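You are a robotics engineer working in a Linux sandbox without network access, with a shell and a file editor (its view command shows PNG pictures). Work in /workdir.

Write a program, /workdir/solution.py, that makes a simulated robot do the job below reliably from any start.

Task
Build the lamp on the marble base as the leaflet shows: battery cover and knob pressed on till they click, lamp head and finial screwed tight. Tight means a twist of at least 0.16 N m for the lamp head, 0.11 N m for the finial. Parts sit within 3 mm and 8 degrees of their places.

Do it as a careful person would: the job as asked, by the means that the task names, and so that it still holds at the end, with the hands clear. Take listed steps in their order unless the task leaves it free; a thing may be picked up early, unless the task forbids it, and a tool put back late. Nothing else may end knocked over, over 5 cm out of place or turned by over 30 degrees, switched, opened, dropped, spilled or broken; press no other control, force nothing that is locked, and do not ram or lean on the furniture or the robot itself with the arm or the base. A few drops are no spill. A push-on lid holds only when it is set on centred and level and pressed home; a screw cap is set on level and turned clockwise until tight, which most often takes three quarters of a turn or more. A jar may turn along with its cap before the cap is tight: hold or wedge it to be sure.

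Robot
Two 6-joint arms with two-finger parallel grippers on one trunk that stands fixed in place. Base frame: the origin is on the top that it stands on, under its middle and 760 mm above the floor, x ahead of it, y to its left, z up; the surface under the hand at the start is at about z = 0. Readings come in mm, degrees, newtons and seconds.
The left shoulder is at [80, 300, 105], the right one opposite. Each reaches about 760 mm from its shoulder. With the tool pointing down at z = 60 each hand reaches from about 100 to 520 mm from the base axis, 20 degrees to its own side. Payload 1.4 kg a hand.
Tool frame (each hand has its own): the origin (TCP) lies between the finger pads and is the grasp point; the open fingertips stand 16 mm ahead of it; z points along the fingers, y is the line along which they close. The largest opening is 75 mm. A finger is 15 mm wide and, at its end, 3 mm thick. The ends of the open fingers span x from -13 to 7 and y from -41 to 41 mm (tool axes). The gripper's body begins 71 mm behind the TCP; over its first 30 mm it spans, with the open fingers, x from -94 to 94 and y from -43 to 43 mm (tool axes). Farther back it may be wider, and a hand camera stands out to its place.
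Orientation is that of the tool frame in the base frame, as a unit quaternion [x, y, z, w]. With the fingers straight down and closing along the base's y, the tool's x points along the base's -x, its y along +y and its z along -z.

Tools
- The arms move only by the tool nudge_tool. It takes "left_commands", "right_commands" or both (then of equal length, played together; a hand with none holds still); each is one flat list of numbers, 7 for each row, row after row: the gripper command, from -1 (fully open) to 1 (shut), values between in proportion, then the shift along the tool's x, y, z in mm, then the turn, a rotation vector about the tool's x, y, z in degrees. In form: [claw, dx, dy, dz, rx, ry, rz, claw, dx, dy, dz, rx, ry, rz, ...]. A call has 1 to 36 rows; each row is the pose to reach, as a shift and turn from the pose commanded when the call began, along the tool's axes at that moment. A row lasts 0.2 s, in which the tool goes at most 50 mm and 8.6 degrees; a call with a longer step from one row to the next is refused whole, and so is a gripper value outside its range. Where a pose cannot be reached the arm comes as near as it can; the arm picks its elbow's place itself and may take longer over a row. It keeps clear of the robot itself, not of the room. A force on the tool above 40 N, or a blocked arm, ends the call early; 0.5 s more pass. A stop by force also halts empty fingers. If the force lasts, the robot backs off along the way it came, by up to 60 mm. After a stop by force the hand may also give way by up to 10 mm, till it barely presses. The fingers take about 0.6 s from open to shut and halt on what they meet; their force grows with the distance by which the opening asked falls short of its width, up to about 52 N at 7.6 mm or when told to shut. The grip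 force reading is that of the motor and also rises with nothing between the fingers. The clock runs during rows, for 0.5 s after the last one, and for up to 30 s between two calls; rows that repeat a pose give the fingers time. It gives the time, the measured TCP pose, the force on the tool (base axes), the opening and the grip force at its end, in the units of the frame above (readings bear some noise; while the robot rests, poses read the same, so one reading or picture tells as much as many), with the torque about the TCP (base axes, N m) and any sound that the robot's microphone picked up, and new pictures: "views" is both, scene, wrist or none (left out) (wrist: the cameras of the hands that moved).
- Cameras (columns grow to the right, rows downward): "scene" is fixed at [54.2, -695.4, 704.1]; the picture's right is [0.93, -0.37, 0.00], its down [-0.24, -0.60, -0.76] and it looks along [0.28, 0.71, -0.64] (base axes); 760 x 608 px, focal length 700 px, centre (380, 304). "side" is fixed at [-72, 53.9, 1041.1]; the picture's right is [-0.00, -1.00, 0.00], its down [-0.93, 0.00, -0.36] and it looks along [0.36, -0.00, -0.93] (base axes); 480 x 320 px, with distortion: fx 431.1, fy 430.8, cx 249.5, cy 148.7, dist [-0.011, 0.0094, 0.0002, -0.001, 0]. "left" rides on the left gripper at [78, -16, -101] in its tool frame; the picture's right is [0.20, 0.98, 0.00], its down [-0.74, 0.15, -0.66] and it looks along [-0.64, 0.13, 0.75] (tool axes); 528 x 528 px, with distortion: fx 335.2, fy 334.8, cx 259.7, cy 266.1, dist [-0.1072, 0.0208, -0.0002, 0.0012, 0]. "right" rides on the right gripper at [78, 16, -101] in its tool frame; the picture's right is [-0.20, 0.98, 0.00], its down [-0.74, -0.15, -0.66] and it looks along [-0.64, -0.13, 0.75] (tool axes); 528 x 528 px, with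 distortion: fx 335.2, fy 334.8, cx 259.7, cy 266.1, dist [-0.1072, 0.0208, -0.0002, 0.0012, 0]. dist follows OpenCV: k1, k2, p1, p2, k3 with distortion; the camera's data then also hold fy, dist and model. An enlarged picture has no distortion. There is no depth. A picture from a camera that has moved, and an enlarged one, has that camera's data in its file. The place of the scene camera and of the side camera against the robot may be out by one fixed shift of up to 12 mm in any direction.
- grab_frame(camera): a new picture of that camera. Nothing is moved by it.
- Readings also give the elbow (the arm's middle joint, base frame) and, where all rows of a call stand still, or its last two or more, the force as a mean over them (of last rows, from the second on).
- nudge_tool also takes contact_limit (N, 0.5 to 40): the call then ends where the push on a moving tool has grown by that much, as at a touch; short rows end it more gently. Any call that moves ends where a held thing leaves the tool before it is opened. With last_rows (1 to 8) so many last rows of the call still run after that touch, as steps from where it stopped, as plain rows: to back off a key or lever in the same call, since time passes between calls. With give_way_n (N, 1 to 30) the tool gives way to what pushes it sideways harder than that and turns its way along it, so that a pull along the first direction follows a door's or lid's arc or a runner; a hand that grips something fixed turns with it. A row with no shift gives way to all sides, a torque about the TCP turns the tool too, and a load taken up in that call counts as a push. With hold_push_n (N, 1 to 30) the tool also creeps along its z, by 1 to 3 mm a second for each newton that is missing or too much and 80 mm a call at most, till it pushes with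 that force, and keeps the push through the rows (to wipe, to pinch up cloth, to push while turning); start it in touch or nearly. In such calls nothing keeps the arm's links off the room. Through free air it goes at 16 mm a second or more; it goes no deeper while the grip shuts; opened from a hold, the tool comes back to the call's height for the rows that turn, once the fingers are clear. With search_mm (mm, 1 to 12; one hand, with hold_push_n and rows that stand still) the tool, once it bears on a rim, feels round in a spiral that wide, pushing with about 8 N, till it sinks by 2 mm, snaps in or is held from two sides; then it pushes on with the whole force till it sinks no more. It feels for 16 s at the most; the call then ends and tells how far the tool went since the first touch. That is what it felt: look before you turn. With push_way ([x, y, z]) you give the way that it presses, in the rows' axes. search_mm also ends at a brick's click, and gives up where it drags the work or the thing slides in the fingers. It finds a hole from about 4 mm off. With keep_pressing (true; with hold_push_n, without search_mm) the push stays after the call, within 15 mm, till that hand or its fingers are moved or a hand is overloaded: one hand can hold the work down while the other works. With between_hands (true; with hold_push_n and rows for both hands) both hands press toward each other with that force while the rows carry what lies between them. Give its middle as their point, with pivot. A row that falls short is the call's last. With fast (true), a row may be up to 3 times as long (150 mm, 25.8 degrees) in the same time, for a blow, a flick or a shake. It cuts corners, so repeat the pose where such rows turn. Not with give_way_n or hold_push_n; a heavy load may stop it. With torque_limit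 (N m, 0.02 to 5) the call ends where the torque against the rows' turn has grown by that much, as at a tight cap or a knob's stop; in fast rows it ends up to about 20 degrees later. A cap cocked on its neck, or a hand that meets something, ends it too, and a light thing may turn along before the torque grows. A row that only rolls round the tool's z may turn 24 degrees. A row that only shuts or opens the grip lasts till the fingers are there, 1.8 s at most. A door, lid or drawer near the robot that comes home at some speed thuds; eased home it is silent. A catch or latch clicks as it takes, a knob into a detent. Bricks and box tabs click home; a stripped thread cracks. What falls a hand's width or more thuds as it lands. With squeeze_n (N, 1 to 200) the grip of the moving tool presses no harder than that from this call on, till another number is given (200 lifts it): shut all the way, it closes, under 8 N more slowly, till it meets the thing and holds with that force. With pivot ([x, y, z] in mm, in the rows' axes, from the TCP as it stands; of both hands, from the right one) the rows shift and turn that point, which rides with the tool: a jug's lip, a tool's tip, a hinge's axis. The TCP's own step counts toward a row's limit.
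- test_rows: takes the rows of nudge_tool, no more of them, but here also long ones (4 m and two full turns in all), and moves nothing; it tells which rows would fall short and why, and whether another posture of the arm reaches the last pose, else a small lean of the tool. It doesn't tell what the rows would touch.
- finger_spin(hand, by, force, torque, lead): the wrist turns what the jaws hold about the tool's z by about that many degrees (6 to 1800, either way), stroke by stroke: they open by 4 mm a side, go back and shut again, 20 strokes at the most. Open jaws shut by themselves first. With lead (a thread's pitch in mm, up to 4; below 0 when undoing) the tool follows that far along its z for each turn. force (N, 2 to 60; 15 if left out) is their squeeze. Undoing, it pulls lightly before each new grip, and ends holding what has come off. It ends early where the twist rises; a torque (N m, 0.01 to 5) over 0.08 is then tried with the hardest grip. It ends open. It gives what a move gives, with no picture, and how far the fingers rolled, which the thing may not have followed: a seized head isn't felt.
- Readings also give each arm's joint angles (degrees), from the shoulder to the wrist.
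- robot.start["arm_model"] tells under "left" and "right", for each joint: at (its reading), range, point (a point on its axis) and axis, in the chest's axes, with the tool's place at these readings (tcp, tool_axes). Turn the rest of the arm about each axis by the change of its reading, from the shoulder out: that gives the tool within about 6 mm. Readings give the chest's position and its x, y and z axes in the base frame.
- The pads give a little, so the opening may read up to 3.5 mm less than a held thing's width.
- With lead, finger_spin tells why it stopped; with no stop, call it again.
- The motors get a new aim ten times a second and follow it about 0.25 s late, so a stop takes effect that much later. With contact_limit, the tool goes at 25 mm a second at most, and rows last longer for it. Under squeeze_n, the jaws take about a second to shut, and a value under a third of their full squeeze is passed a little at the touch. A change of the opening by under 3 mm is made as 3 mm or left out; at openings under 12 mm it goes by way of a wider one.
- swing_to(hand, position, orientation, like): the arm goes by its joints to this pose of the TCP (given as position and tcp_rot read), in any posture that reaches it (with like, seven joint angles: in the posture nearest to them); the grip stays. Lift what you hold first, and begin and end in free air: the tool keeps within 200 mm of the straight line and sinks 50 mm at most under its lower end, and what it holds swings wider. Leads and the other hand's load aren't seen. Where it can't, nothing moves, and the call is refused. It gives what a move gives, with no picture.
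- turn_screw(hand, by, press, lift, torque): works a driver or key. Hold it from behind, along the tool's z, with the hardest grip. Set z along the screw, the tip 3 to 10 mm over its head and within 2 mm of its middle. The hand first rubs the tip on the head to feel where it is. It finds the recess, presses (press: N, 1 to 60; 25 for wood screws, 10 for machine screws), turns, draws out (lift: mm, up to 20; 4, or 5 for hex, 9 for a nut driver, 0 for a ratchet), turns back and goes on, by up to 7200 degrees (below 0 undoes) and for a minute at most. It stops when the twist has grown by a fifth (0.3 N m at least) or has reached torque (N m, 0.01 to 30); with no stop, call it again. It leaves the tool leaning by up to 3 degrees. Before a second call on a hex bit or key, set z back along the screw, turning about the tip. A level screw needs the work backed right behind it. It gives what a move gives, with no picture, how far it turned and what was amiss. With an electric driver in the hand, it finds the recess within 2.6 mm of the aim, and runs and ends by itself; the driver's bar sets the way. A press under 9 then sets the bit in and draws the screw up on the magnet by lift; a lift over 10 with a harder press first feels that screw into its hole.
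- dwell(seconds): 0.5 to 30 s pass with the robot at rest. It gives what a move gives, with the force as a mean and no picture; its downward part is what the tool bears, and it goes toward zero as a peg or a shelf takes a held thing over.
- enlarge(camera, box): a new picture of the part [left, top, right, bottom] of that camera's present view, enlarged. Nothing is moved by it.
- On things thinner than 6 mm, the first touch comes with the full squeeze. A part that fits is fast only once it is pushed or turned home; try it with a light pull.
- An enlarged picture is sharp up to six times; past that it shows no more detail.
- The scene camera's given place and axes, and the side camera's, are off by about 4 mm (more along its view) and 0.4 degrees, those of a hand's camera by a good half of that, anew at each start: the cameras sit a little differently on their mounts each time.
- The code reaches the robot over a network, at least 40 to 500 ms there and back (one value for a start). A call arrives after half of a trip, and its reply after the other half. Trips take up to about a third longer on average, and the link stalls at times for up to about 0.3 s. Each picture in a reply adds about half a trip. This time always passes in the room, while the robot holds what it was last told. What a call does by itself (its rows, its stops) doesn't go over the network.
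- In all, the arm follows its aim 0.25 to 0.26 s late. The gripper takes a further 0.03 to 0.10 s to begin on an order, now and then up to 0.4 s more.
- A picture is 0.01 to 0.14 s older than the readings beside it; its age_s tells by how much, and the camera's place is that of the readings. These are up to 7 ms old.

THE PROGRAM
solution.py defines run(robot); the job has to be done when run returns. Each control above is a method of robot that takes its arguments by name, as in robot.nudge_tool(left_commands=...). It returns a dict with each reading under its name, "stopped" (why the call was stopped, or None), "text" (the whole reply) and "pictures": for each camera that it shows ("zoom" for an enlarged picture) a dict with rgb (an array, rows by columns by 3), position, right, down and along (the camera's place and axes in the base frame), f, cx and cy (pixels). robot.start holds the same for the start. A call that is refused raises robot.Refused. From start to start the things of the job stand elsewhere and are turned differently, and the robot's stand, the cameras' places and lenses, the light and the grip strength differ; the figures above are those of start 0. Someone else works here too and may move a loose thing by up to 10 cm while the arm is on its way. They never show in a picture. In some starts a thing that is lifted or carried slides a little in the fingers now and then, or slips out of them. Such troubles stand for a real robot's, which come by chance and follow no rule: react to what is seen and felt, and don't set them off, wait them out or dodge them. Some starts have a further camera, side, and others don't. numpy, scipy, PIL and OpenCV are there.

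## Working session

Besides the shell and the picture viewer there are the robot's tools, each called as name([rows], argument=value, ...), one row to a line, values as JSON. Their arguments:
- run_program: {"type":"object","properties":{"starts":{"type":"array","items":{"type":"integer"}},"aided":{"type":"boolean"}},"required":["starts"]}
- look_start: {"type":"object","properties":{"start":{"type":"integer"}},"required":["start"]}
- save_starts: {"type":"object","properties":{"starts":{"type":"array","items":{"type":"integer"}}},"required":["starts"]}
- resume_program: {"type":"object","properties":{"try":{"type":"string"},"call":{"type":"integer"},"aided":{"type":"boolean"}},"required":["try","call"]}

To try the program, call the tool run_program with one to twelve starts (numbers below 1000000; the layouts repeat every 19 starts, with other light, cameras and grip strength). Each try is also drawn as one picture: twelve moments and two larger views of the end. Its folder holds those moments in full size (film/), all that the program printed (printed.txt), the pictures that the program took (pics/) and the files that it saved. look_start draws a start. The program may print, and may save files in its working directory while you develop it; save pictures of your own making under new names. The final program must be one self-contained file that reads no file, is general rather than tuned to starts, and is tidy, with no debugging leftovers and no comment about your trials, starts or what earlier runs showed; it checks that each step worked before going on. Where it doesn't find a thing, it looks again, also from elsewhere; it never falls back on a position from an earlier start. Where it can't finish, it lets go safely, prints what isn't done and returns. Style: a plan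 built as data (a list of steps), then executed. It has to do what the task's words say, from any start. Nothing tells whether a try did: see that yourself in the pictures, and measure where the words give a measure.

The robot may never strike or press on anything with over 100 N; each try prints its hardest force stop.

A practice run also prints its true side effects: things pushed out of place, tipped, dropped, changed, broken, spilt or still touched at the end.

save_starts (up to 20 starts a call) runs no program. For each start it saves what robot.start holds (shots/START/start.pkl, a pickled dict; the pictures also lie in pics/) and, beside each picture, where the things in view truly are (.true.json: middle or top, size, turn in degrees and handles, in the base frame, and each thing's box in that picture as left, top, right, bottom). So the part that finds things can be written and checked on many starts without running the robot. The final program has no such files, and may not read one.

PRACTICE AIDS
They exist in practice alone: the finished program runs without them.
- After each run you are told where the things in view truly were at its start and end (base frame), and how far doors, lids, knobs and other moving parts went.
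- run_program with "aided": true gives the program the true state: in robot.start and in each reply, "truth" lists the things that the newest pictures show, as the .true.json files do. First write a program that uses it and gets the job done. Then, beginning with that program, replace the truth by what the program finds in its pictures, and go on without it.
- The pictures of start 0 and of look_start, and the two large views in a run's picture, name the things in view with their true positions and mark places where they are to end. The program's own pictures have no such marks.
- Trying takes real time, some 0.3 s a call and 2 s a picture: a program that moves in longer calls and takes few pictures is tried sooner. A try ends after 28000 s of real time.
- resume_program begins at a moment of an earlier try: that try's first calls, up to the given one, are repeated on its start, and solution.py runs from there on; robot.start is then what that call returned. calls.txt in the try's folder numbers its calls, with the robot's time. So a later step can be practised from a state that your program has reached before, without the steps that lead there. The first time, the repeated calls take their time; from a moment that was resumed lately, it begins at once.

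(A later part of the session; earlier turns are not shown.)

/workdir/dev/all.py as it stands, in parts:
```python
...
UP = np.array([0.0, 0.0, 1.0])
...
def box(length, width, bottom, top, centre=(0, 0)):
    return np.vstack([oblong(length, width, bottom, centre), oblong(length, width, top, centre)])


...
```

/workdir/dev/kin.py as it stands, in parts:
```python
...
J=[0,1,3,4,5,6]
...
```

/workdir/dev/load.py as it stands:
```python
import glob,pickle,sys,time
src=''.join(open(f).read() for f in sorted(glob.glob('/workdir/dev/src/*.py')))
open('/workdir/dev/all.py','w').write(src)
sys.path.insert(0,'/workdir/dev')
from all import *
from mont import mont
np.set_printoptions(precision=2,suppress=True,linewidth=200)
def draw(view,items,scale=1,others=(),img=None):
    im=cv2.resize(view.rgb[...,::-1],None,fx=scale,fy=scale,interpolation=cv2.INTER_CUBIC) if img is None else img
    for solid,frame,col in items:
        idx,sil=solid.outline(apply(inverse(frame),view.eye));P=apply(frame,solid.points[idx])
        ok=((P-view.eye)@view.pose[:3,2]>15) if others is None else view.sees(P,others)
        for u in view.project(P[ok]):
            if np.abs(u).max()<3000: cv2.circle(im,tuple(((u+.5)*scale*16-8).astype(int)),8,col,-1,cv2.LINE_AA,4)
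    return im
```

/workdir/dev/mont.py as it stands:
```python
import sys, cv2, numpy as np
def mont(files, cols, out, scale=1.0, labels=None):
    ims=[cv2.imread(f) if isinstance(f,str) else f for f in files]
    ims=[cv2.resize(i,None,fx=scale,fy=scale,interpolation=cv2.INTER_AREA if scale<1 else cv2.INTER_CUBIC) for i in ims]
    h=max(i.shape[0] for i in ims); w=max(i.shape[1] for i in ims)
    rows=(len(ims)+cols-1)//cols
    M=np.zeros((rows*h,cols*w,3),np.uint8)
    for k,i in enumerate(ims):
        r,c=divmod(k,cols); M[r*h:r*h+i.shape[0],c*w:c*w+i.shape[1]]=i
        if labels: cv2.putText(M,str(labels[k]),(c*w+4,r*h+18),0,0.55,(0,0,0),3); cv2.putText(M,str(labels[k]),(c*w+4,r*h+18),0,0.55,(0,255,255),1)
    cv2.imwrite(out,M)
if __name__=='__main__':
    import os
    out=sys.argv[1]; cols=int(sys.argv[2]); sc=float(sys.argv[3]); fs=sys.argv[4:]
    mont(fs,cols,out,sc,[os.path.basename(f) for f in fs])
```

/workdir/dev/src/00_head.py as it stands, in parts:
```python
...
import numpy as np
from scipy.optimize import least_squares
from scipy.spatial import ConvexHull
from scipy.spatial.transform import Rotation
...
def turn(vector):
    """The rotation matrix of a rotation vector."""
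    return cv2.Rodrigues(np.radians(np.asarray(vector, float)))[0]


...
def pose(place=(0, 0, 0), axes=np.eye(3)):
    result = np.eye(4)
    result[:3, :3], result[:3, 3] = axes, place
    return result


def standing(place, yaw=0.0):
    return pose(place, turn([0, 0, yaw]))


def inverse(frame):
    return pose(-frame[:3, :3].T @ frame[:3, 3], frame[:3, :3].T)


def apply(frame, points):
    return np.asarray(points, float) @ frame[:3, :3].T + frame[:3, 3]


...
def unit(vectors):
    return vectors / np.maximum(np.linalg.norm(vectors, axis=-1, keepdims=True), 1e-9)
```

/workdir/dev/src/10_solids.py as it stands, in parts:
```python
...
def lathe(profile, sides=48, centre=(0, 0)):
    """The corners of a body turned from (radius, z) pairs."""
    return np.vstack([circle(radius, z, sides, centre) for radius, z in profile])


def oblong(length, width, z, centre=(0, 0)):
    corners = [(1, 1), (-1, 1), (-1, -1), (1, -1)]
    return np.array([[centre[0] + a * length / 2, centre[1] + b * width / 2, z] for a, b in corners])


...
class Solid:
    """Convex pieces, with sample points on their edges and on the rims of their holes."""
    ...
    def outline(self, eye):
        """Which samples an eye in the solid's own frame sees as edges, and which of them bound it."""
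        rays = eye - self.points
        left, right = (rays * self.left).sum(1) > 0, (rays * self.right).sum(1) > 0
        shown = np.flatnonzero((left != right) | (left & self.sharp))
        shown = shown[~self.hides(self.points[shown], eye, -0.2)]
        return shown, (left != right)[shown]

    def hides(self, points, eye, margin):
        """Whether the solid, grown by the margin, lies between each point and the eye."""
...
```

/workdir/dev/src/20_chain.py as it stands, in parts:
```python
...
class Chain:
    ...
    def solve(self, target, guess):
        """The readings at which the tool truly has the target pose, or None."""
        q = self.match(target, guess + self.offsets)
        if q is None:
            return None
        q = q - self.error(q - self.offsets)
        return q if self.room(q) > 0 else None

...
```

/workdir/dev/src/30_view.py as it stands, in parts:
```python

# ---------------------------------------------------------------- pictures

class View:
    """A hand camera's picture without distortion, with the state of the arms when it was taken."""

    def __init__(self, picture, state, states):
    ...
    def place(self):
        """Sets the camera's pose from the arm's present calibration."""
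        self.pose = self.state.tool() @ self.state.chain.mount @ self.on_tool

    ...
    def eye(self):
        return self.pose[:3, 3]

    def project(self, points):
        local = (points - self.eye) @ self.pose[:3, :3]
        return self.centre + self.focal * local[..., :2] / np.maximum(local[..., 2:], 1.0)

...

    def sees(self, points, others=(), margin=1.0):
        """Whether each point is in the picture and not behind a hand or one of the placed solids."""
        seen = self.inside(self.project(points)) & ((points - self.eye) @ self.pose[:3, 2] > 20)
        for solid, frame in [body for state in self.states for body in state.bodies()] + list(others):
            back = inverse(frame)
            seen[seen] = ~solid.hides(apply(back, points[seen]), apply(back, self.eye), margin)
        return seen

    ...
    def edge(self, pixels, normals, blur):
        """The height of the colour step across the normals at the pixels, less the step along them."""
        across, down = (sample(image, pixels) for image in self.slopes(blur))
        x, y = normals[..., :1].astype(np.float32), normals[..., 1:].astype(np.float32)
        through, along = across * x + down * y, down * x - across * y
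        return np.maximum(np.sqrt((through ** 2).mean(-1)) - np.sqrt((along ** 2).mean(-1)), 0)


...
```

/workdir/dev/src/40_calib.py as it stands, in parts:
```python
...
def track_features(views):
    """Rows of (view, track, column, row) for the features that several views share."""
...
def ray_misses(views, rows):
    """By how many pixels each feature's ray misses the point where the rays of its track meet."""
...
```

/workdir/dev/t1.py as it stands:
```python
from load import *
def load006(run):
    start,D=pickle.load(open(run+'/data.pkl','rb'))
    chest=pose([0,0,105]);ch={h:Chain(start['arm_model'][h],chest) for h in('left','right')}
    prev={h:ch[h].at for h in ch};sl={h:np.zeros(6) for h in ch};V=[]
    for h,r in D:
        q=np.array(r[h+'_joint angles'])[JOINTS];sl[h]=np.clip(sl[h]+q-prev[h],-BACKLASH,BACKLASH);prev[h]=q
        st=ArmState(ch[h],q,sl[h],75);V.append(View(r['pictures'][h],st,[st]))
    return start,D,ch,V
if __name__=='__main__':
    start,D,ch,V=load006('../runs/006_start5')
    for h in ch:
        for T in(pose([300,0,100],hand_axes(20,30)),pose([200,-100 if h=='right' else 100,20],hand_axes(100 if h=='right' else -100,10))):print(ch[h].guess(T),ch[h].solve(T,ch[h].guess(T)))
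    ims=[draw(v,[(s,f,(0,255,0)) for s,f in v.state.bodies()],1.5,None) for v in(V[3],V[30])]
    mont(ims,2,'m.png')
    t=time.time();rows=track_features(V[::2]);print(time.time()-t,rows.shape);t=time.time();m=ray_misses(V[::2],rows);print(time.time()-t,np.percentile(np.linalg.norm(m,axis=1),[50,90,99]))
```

View /workdir/dev/m.png

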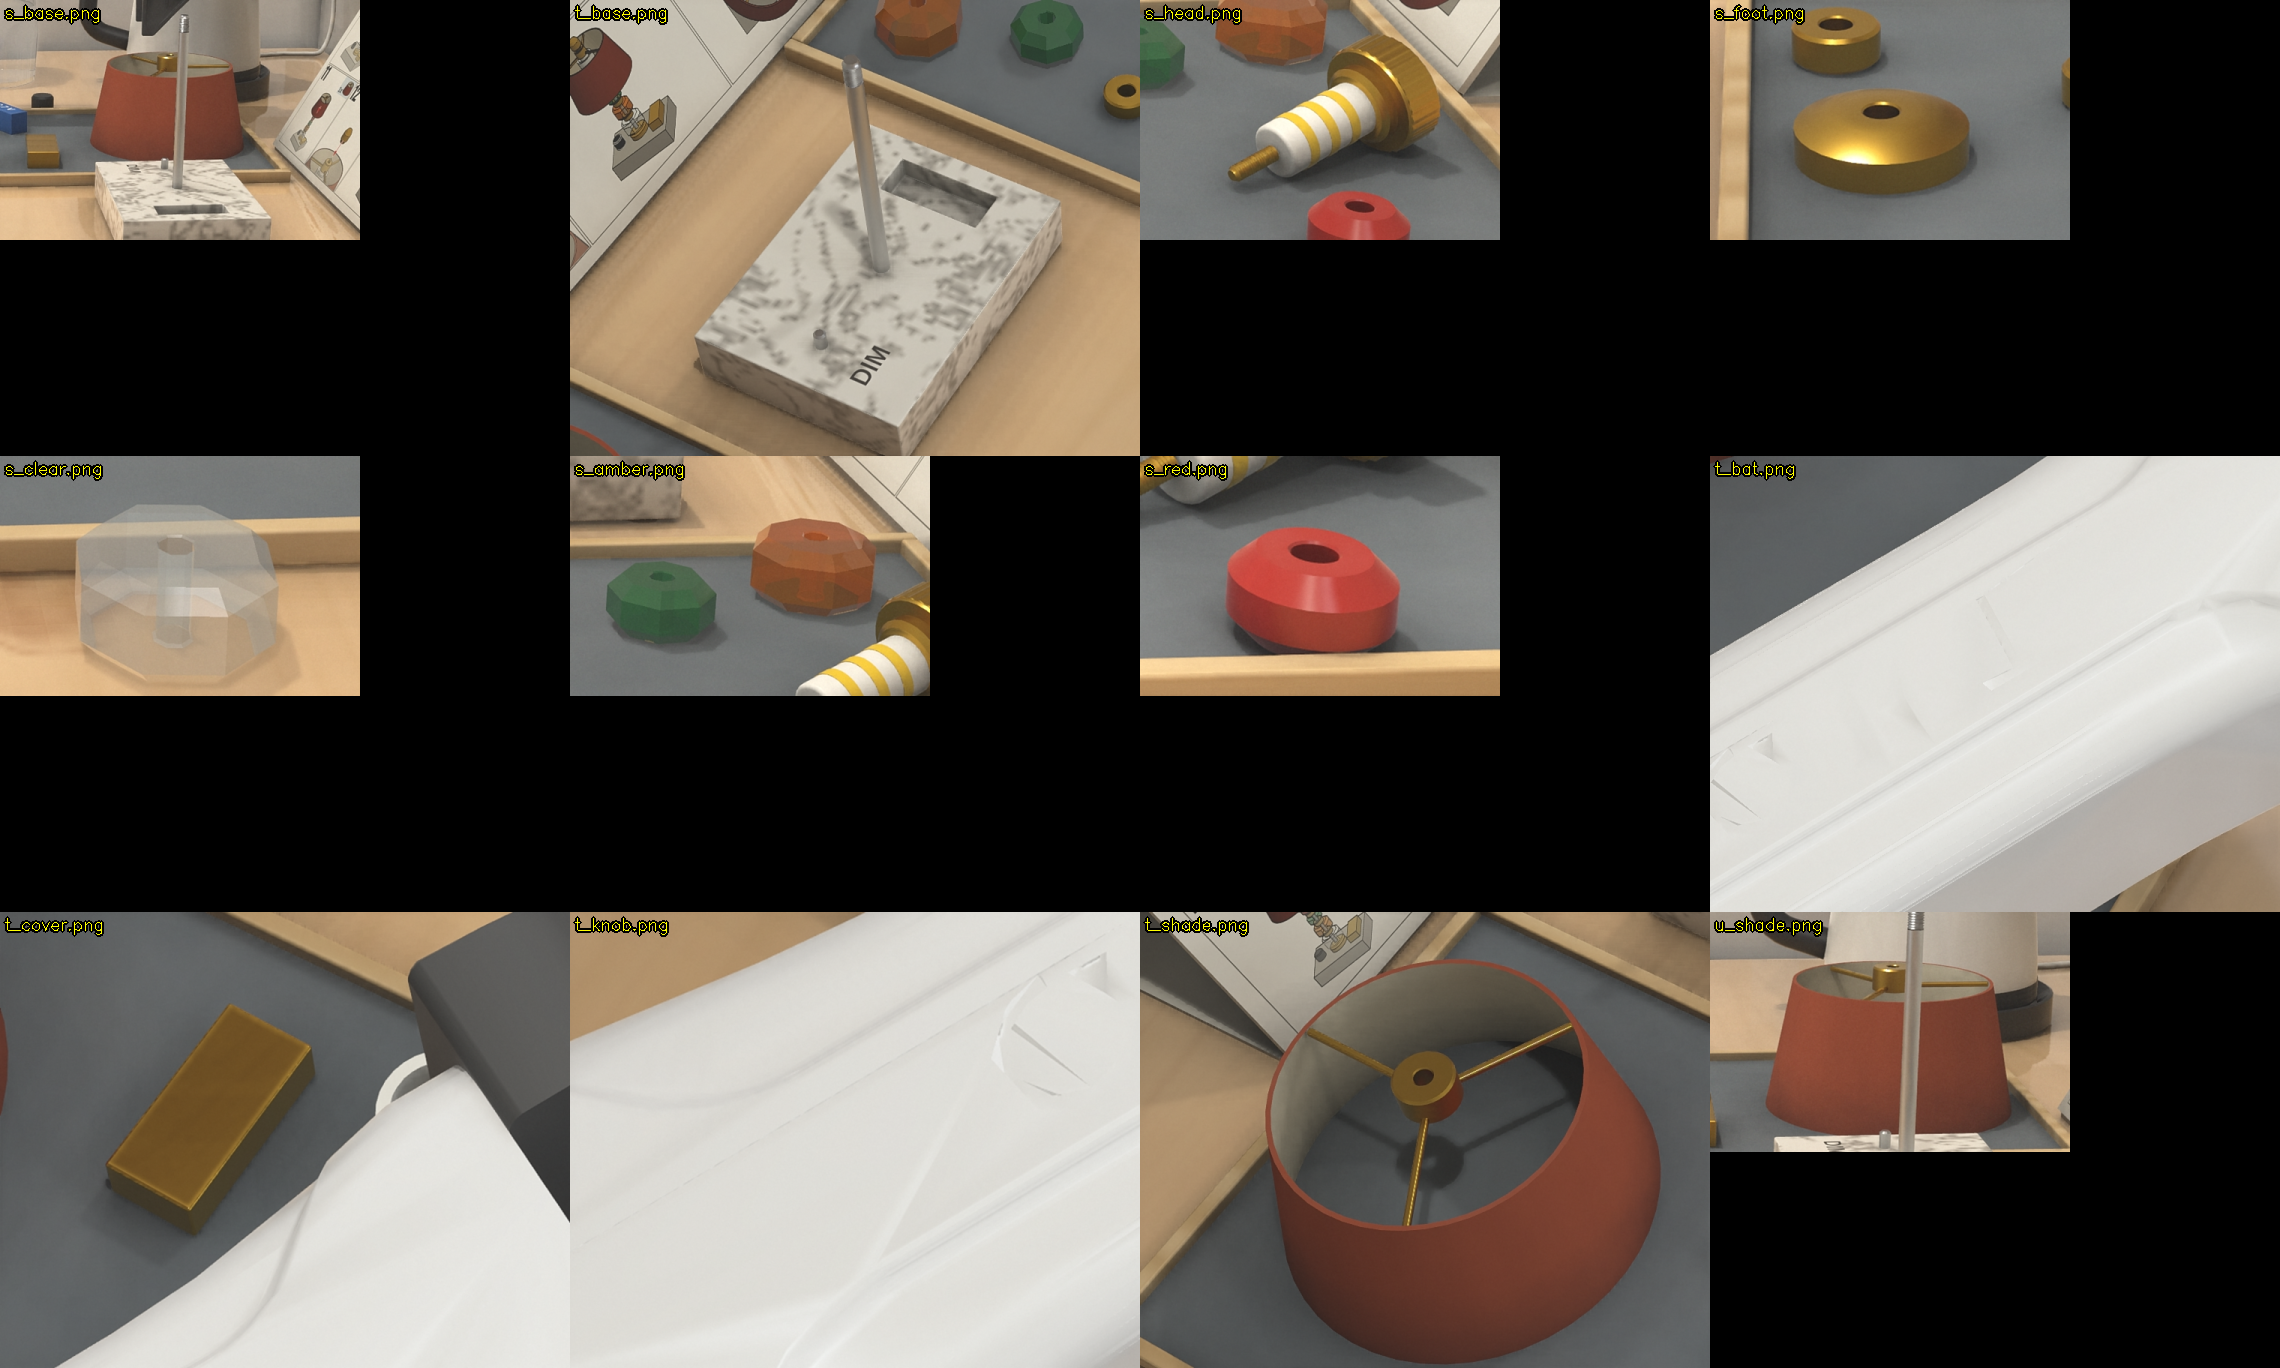

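```bash
cd /workdir/runs && ls 004_start5/pics 003_start5/pics | grep png | tr '\n' ' '; python3 -c "
import cv2,glob
for f in sorted(glob.glob('004_start5/pics/*.png')):print(f,cv2.imread(f).shape)"
```

```text
000_left.png 000_right.png 000_scene.png 000_side.png 001_left.png 001_right.png 001_scene.png 002_zoom.png 003_zoom.png 004_zoom.png 005_zoom.png 006_zoom.png 007_zoom.png 008_zoom.png 009_left.png 000_left.png 000_right.png 000_scene.png 000_side.png 002_right.png 004_zoom.png 005_zoom.png 006_zoom.png 007_zoom.png 008_zoom.png 009_right.png 010_zoom.png 040_left.png 040_scene.png 041_zoom.png 042_right.png 043_zoom.png 004_start5/pics/000_left.png (528, 528, 3)
004_start5/pics/000_right.png (528, 528, 3)
004_start5/pics/000_scene.png (608, 760, 3)
004_start5/pics/000_side.png (320, 480, 3)
004_start5/pics/002_right.png (528, 528, 3)
004_start5/pics/004_zoom.png (528, 528, 3)
004_start5/pics/005_zoom.png (528, 528, 3)
004_start5/pics/006_zoom.png (528, 528, 3)
004_start5/pics/007_zoom.png (528, 528, 3)
004_start5/pics/008_zoom.png (528, 528, 3)
004_start5/pics/009_right.png (528, 528, 3)
004_start5/pics/010_zoom.png (528, 528, 3)
004_start5/pics/040_left.png (528, 528, 3)
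004_start5/pics/040_scene.png (608, 760, 3)
004_start5/pics/041_zoom.png (528, 528, 3)
004_start5/pics/042_right.png (528, 528, 3)
004_start5/pics/043_zoom.png (528, 528, 3)
```

```bash
cd /workdir/runs/004_start5/pics && python3 ../../../dev/mont.py ../../../dev/m.png 3 1 002_right.png 004_zoom.png 005_zoom.png 006_zoom.png 007_zoom.png 008_zoom.png
```

```text
(no output)
```

View /workdir/dev/m.png

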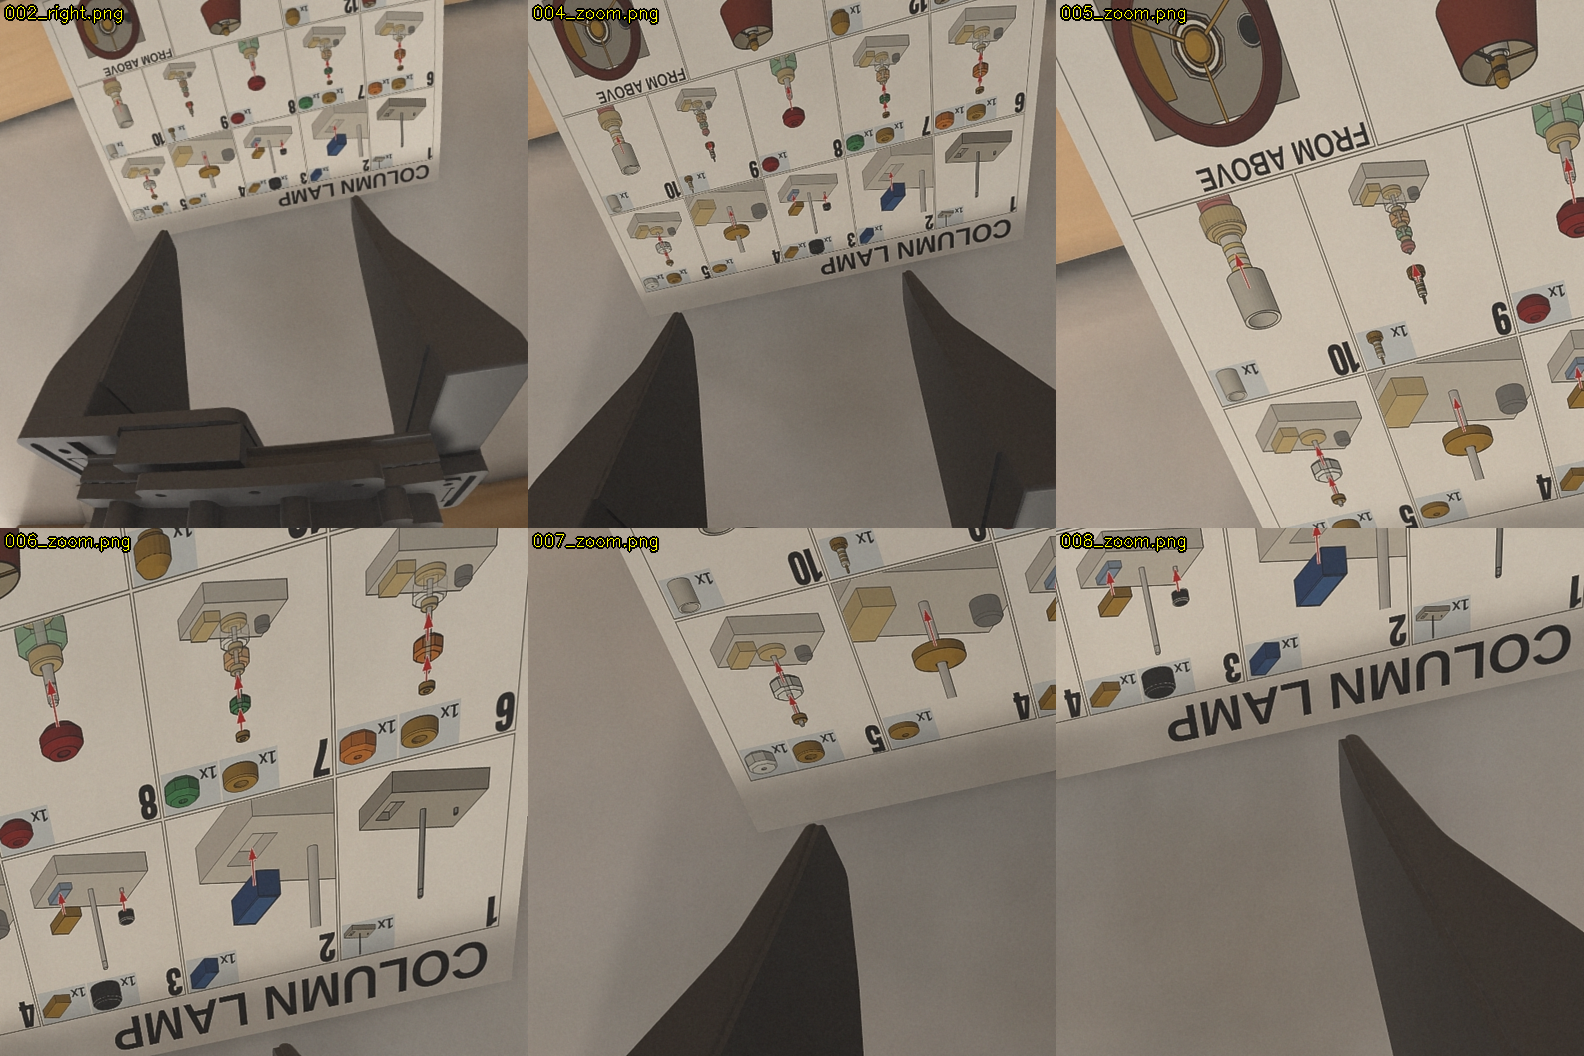

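```bash
cd /workdir/dev && cat > src/35_fit.py <<'EOF'


# ---------------------------------------------------------------- fitting

def refine(misses, spreads, scales, values=None):
    """The values that make the misses small. Their spreads hold them near zero; misses over a scale count less."""
    spreads = np.asarray(spreads, float)
    values = np.zeros(len(spreads)) if values is None else values
    for scale in scales:
        now = misses(values)
        slope = np.array([misses(values + step) - now for step in np.diag(spreads) * 1e-4]).T * 1e4
        weights = 1 / (scale ** 2 + now ** 2)
        firmness = slope.T @ (weights[:, None] * slope) + np.eye(len(spreads))
        values = values - spreads * np.linalg.solve(firmness, slope.T @ (weights * now) + values / spreads)
    misses(values)
    return values


class Outline:
    """The edges that a placed solid shows in a view."""

    def __init__(self, view, solid, frame, others=(), chosen=None):
        self.view = view
        shown = solid.outline(apply(inverse(frame), view.eye))[0]
        if chosen is not None:
            shown = shown[chosen(solid.points[shown])]
        shown = shown[view.sees(apply(frame, solid.points[shown]), others, own=solid)]
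        self.points = solid.points[shown]
        self.pixels = view.project(apply(frame, self.points))
        runs = view.project(apply(frame, self.points + solid.runs[shown])) - self.pixels
        self.normals = unit(runs)[:, ::-1] * [1, -1]
        self.pixel_size = np.linalg.norm(apply(frame, self.points) - view.eye, axis=1) / view.focal[0]
        self.lengths = np.linalg.norm(runs, axis=1) * self.pixel_size
        self.found = np.zeros(len(shown))
        self.strength = np.zeros(len(shown))

    def seek(self, reach):
        """Looks to both sides of each edge, so many mm far, for the edge in the picture."""
        if len(self.points):
            reach = max(reach / np.median(self.pixel_size), 1.5)
            steps = np.linspace(-reach, reach, 17)
            trail = self.pixels[:, None] + steps[:, None] * self.normals[:, None]
            heights = self.view.edge(trail, self.normals[:, None], reach / 6)
            before, here, after = heights[:, :-2], heights[:, 1:-1], heights[:, 2:]
            peaks = (here >= before) & (here > after)
            worth = peaks * here / (here + CLEAR_EDGE) * np.exp(-(steps[1:-1] / reach) ** 2)
            best = np.arange(len(worth)), worth.argmax(1)
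            part = (before - after)[best] / np.minimum(2 * (before - 2 * here + after)[best], -1e-9)
            self.found = steps[1:-1][best[1]] + np.clip(part, -0.5, 0.5) * reach / 8
            self.strength = (peaks * here / (here + CLEAR_EDGE))[best]
        return self

    def misses(self, frame):
        """How far, in mm, the found edges lie from the solid's; faint and short ones count less."""
        moved = ((self.view.project(apply(frame, self.points)) - self.pixels) * self.normals).sum(1)
        return (moved - self.found) * self.pixel_size * self.strength


def moved(frame, values):
    """The pose, shifted by the first three values and turned by the last three about its own origin."""
    return pose(frame[:3, 3] + values[:3], turn(values[3:]) @ frame[:3, :3])
EOF
python3 - <<'EOF'
import re
p='/workdir/dev/src/30_view.py';s=open(p).read()
s=s.replace('''# ---------------------------------------------------------------- pictures
''','''# ---------------------------------------------------------------- pictures

CLEAR_EDGE = 0.06

''')
s=s.replace("def sees(self, points, others=(), margin=1.0):","def sees(self, points, others=(), margin=1.0, own=None):")
s=s.replace('''            back = inverse(frame)
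            seen[seen] = ~solid.hides(apply(back, points[seen]), apply(back, self.eye), margin)
''','''            if solid is not own:
                back = inverse(frame)
                seen[seen] = ~solid.hides(apply(back, points[seen]), apply(back, self.eye), margin)
''')
open(p,'w').write(s)
p='/workdir/dev/src/00_head.py';s=open(p).read()
s=s.replace("from scipy.optimize import least_squares\n","")
open(p,'w').write(s)
EOF
cat > t2.py <<'EOF'
from t1 import *
def set_errors(chains,views,values):
    for chain,own in zip(chains,values[1:25].reshape(2,12)):
        chain.offsets,chain.sag,chain.mount=own[:6],USUAL_SAG+values[0],pose(own[6:9],turn(own[9:]))
    for v in views: v.place()
SP=np.r_[SAG_SPREAD,np.tile(np.r_[[OFFSET_SPREAD]*6,[MOUNT_SHIFT_SPREAD]*3,[MOUNT_TURN_SPREAD]*3],2)]
if __name__=='__main__':
  for run in('006_start5','006_start0'):
    start,D,ch,V=load006('../runs/'+run)
    import os
    if not os.path.exists(run+'.npy'): np.save(run+'.npy',track_features(V))
    rows=np.load(run+'.npy')
    def misses(x):
        set_errors(ch.values(),V,x);return ray_misses(V,rows).ravel()
    t=time.time();x=refine(misses,SP,[30,15,8,4,2,1,1,1]);m=misses(x)
    print(run,time.time()-t,rows.shape,np.percentile(np.linalg.norm(m.reshape(-1,3),axis=1),[50,75,90,99]));print(x[0]);print(x[1:].reshape(2,12))
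    np.save(run+'_x.npy',x)
    print([t for t in D[0][1]['truth'] if 'base' in t['name']] or [t for h,r in D for t in r['truth'] if 'base' in t['name']][:1])
    print(np.bincount(rows[:,0].astype(int)))
EOF
python3 t2.py
```

```text
006_start5 6.407210826873779 (6480, 4) [  0.44   0.79   8.65 228.74]
-0.060697310591391565
[[-0.52  0.87 -0.03 -1.21  1.5  -0.49  4.49 -1.17 -4.15 -0.16 -0.07  0.02]
 [ 0.62  0.85  0.16 -3.88 -0.12  1.06 -4.    1.42  0.99  0.09 -0.08 -0.  ]]
[{'name': 'marble lamp base', 'centre': [394.0, -32.0, 85.0], 'size': [150.0, 110.0, 170.0], 'yaw': -85.0, 'tilt': 0, 'foot_top_z': [0.0, 170.0]}]
[ 15   5 171 115 139 223 310 267 207 328 126 280 160  77  62 233 170  54  16 140 262  58  98 251   0 291 172  32 265 212  73  60 141 259  82 128 113 109 109  62  13 193 236 163]
006_start0 5.008259057998657 (6119, 4) [  0.38   0.64   2.63 256.78]
-0.2362157980917112
[[ 1.29  0.74  0.22 -1.37 -0.19  1.33  1.76  2.61 -1.84 -0.37 -0.43 -0.05]
 [-1.76  0.65  0.84  1.31 -0.5  -1.19  0.54  0.98 -3.32 -0.08 -0.04 -0.03]]
[{'name': 'marble lamp base', 'centre': [409.0, 50.0, 85.0], 'size': [150.0, 110.0, 170.0], 'yaw': -84.0, 'tilt': 0, 'foot_top_z': [0.0, 170.0]}]
[  5  17  57  70 120  95 201 224 149 174  81 154 118  52  11 153  74  12  15  57 103   5 139 287   5 351 223  71 320 246 266 128 151 285 168 188 171 171 150 128  49 186 298 191]
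```

```bash
cd /workdir/dev && cat > t3.py <<'EOF'
from t2 import *
def get(run):
    start,D,ch,V=load006('../runs/'+run);set_errors(ch.values(),V,np.load(run+'_x.npy'))
    T={}
    for h,r in D:
        for t in r['truth']: T[(t['name'],)+tuple(t['centre'])]=t
    return start,D,ch,V,list(T.values())
def base(p):
    H,rr,wy,wl,ww,sy,sr,sh,top,L,W,ry=p
    return Solid([box(W,L,0,H),lathe([(rr,H),(rr,top-2),(rr-2,top)],24,(0,ry)),lathe([(sr,H),(sr,H+sh-1),(sr-1,H+sh)],16,(0,sy))],[(oblong(wl,ww,H,(0,wy)),UP)])
if __name__=='__main__':
    start,D,ch,V,T=get('006_start5')
    F=standing([394,-32,0],5);S=base([32,4,-48,54,22,48,3,8,170,150,110,0])
    ims=[draw(v,[(S,F,(0,255,0))],1) for v in V[4:44:3][:12]]
    mont(ims,4,'m.png')
EOF
python3 t3.py
```

```text
(no output)
```

View /workdir/dev/m.png

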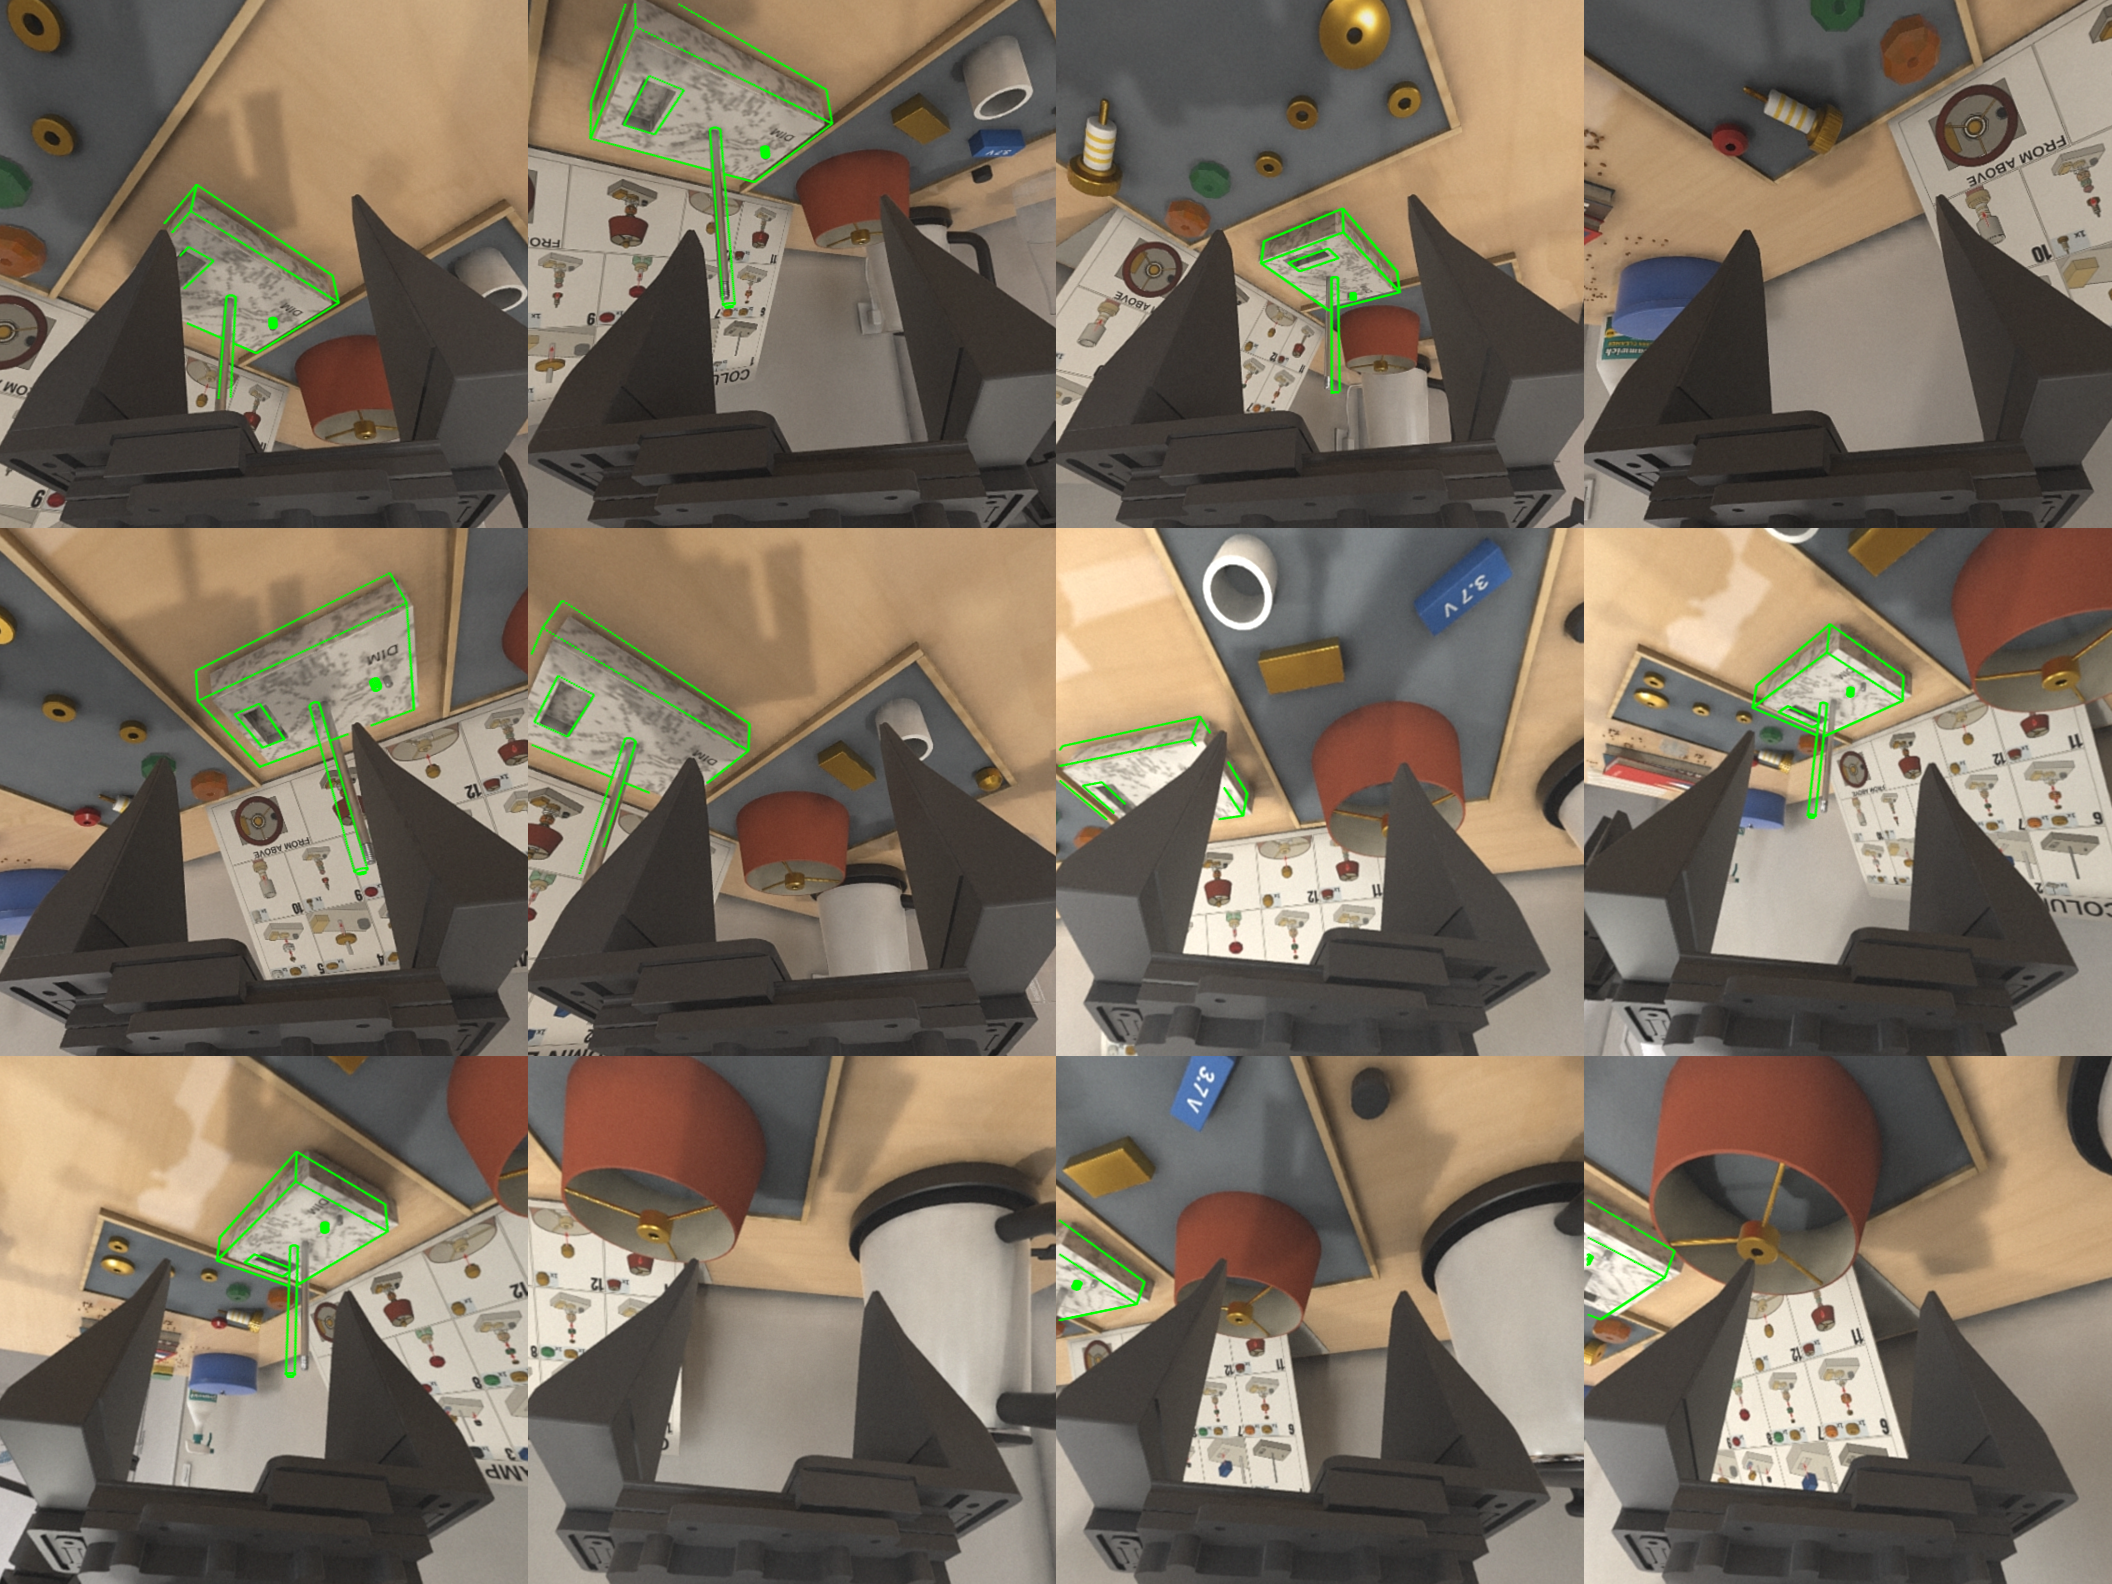

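```bash
cd /workdir/dev && cat > pfit.py <<'EOF'
from load import *
from scipy.spatial import cKDTree
def pfit(make,p0,spreads,views,reaches,others=(),chosen=None,verbose=True):
    """make(p)->(solid,frame)"""
    p0=np.array(p0,float);sp=np.array(spreads,float);free=sp>0;x=np.zeros(free.sum())
    def P(x):
        p=p0.copy();p[free]+=x;return p
    for reach in reaches:
        S,F=make(P(x));O=[Outline(v,S,F,others,chosen).seek(reach) for v in views];O=[o for o in O if len(o.points)>5]
        lv=np.maximum(reach/5,.12)
        def miss(x):
            S2,F2=make(P(x));out=[];tree=cKDTree(apply(F2,S2.points))
            for o in O:
                d,k=tree.query(apply(F,o.points))
                out.append((((o.view.project(apply(F2,S2.points[k]))-o.pixels)*o.normals).sum(1)-o.found)*o.pixel_size*o.strength)
            return np.concatenate(out)
        now=miss(x);J=np.array([(miss(x+.03*e)-now)/.03 for e in np.eye(len(x))]).T
        J[np.abs(J)>4]=0
        dx=np.zeros(len(x))
        for k in range(4):
            r=now+J@dx;w=1/(lv**2+r**2);H=J.T@(w[:,None]*J)+np.diag(1/sp[free]**2)
            dx-=np.linalg.solve(H,J.T@(w*r)+(x+dx)/sp[free]**2)
        x+=dx
    if verbose:print('n',len(now),'med',np.median(np.abs(now)).round(3),P(x))
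    return P(x)
EOF
cat > t4.py <<'EOF'
from t3 import *
from pfit import pfit
def mk(p):
    H,rr,wx,wy,wl,ww,sx,sy,sr,sh,top,L,W,rx,ry=p[6:]
    return Solid([box(W,L,0,H),lathe([(rr,H),(rr,top-1.5),(rr-1.5,top)],24,(rx,ry)),lathe([(sr,H),(sr,H+sh-.5),(sr-.5,H+sh)],16,(sx,sy))],[(oblong(wl,ww,H,(wx,wy)),UP)]),pose(p[:3],turn(p[3:6]))
for run,c in(('006_start5',[394,-32,0,0,0,5]),('006_start0',[409,50,0,0,0,6])):
    start,D,ch,V,T=get(run)
    p=pfit(mk,c+[29,4,0,-48,54,22,8,50,3,8,168,150,110,8,0],[5,5,5,1,1,2]+[3]*15,V,[8,6,5,4,3,2,2,1.5,1.5,1.2])
S,F=mk(p);ims=[draw(v,[(S,F,(0,255,0))],1.5) for v in [V[7],V[16],V[19],V[28]]]
mont(ims,2,'m.png')
EOF
python3 t4.py
```

```text
n 22872 med 0.145 [401.33 -31.1   -5.45   0.57   2.11   5.95  31.98   0.3    0.29 -47.85  54.59  20.99   1.85  52.47   0.22   6.28 168.6  149.55 113.13  -1.03   2.64]
n 23385 med 0.187 [406.03  43.66  -0.43  -1.09   0.42   4.33  29.29   4.5   -1.58 -49.99  51.75  18.5    4.51  53.65   3.03  11.33 164.34 145.84 108.8    7.51   1.61]
```

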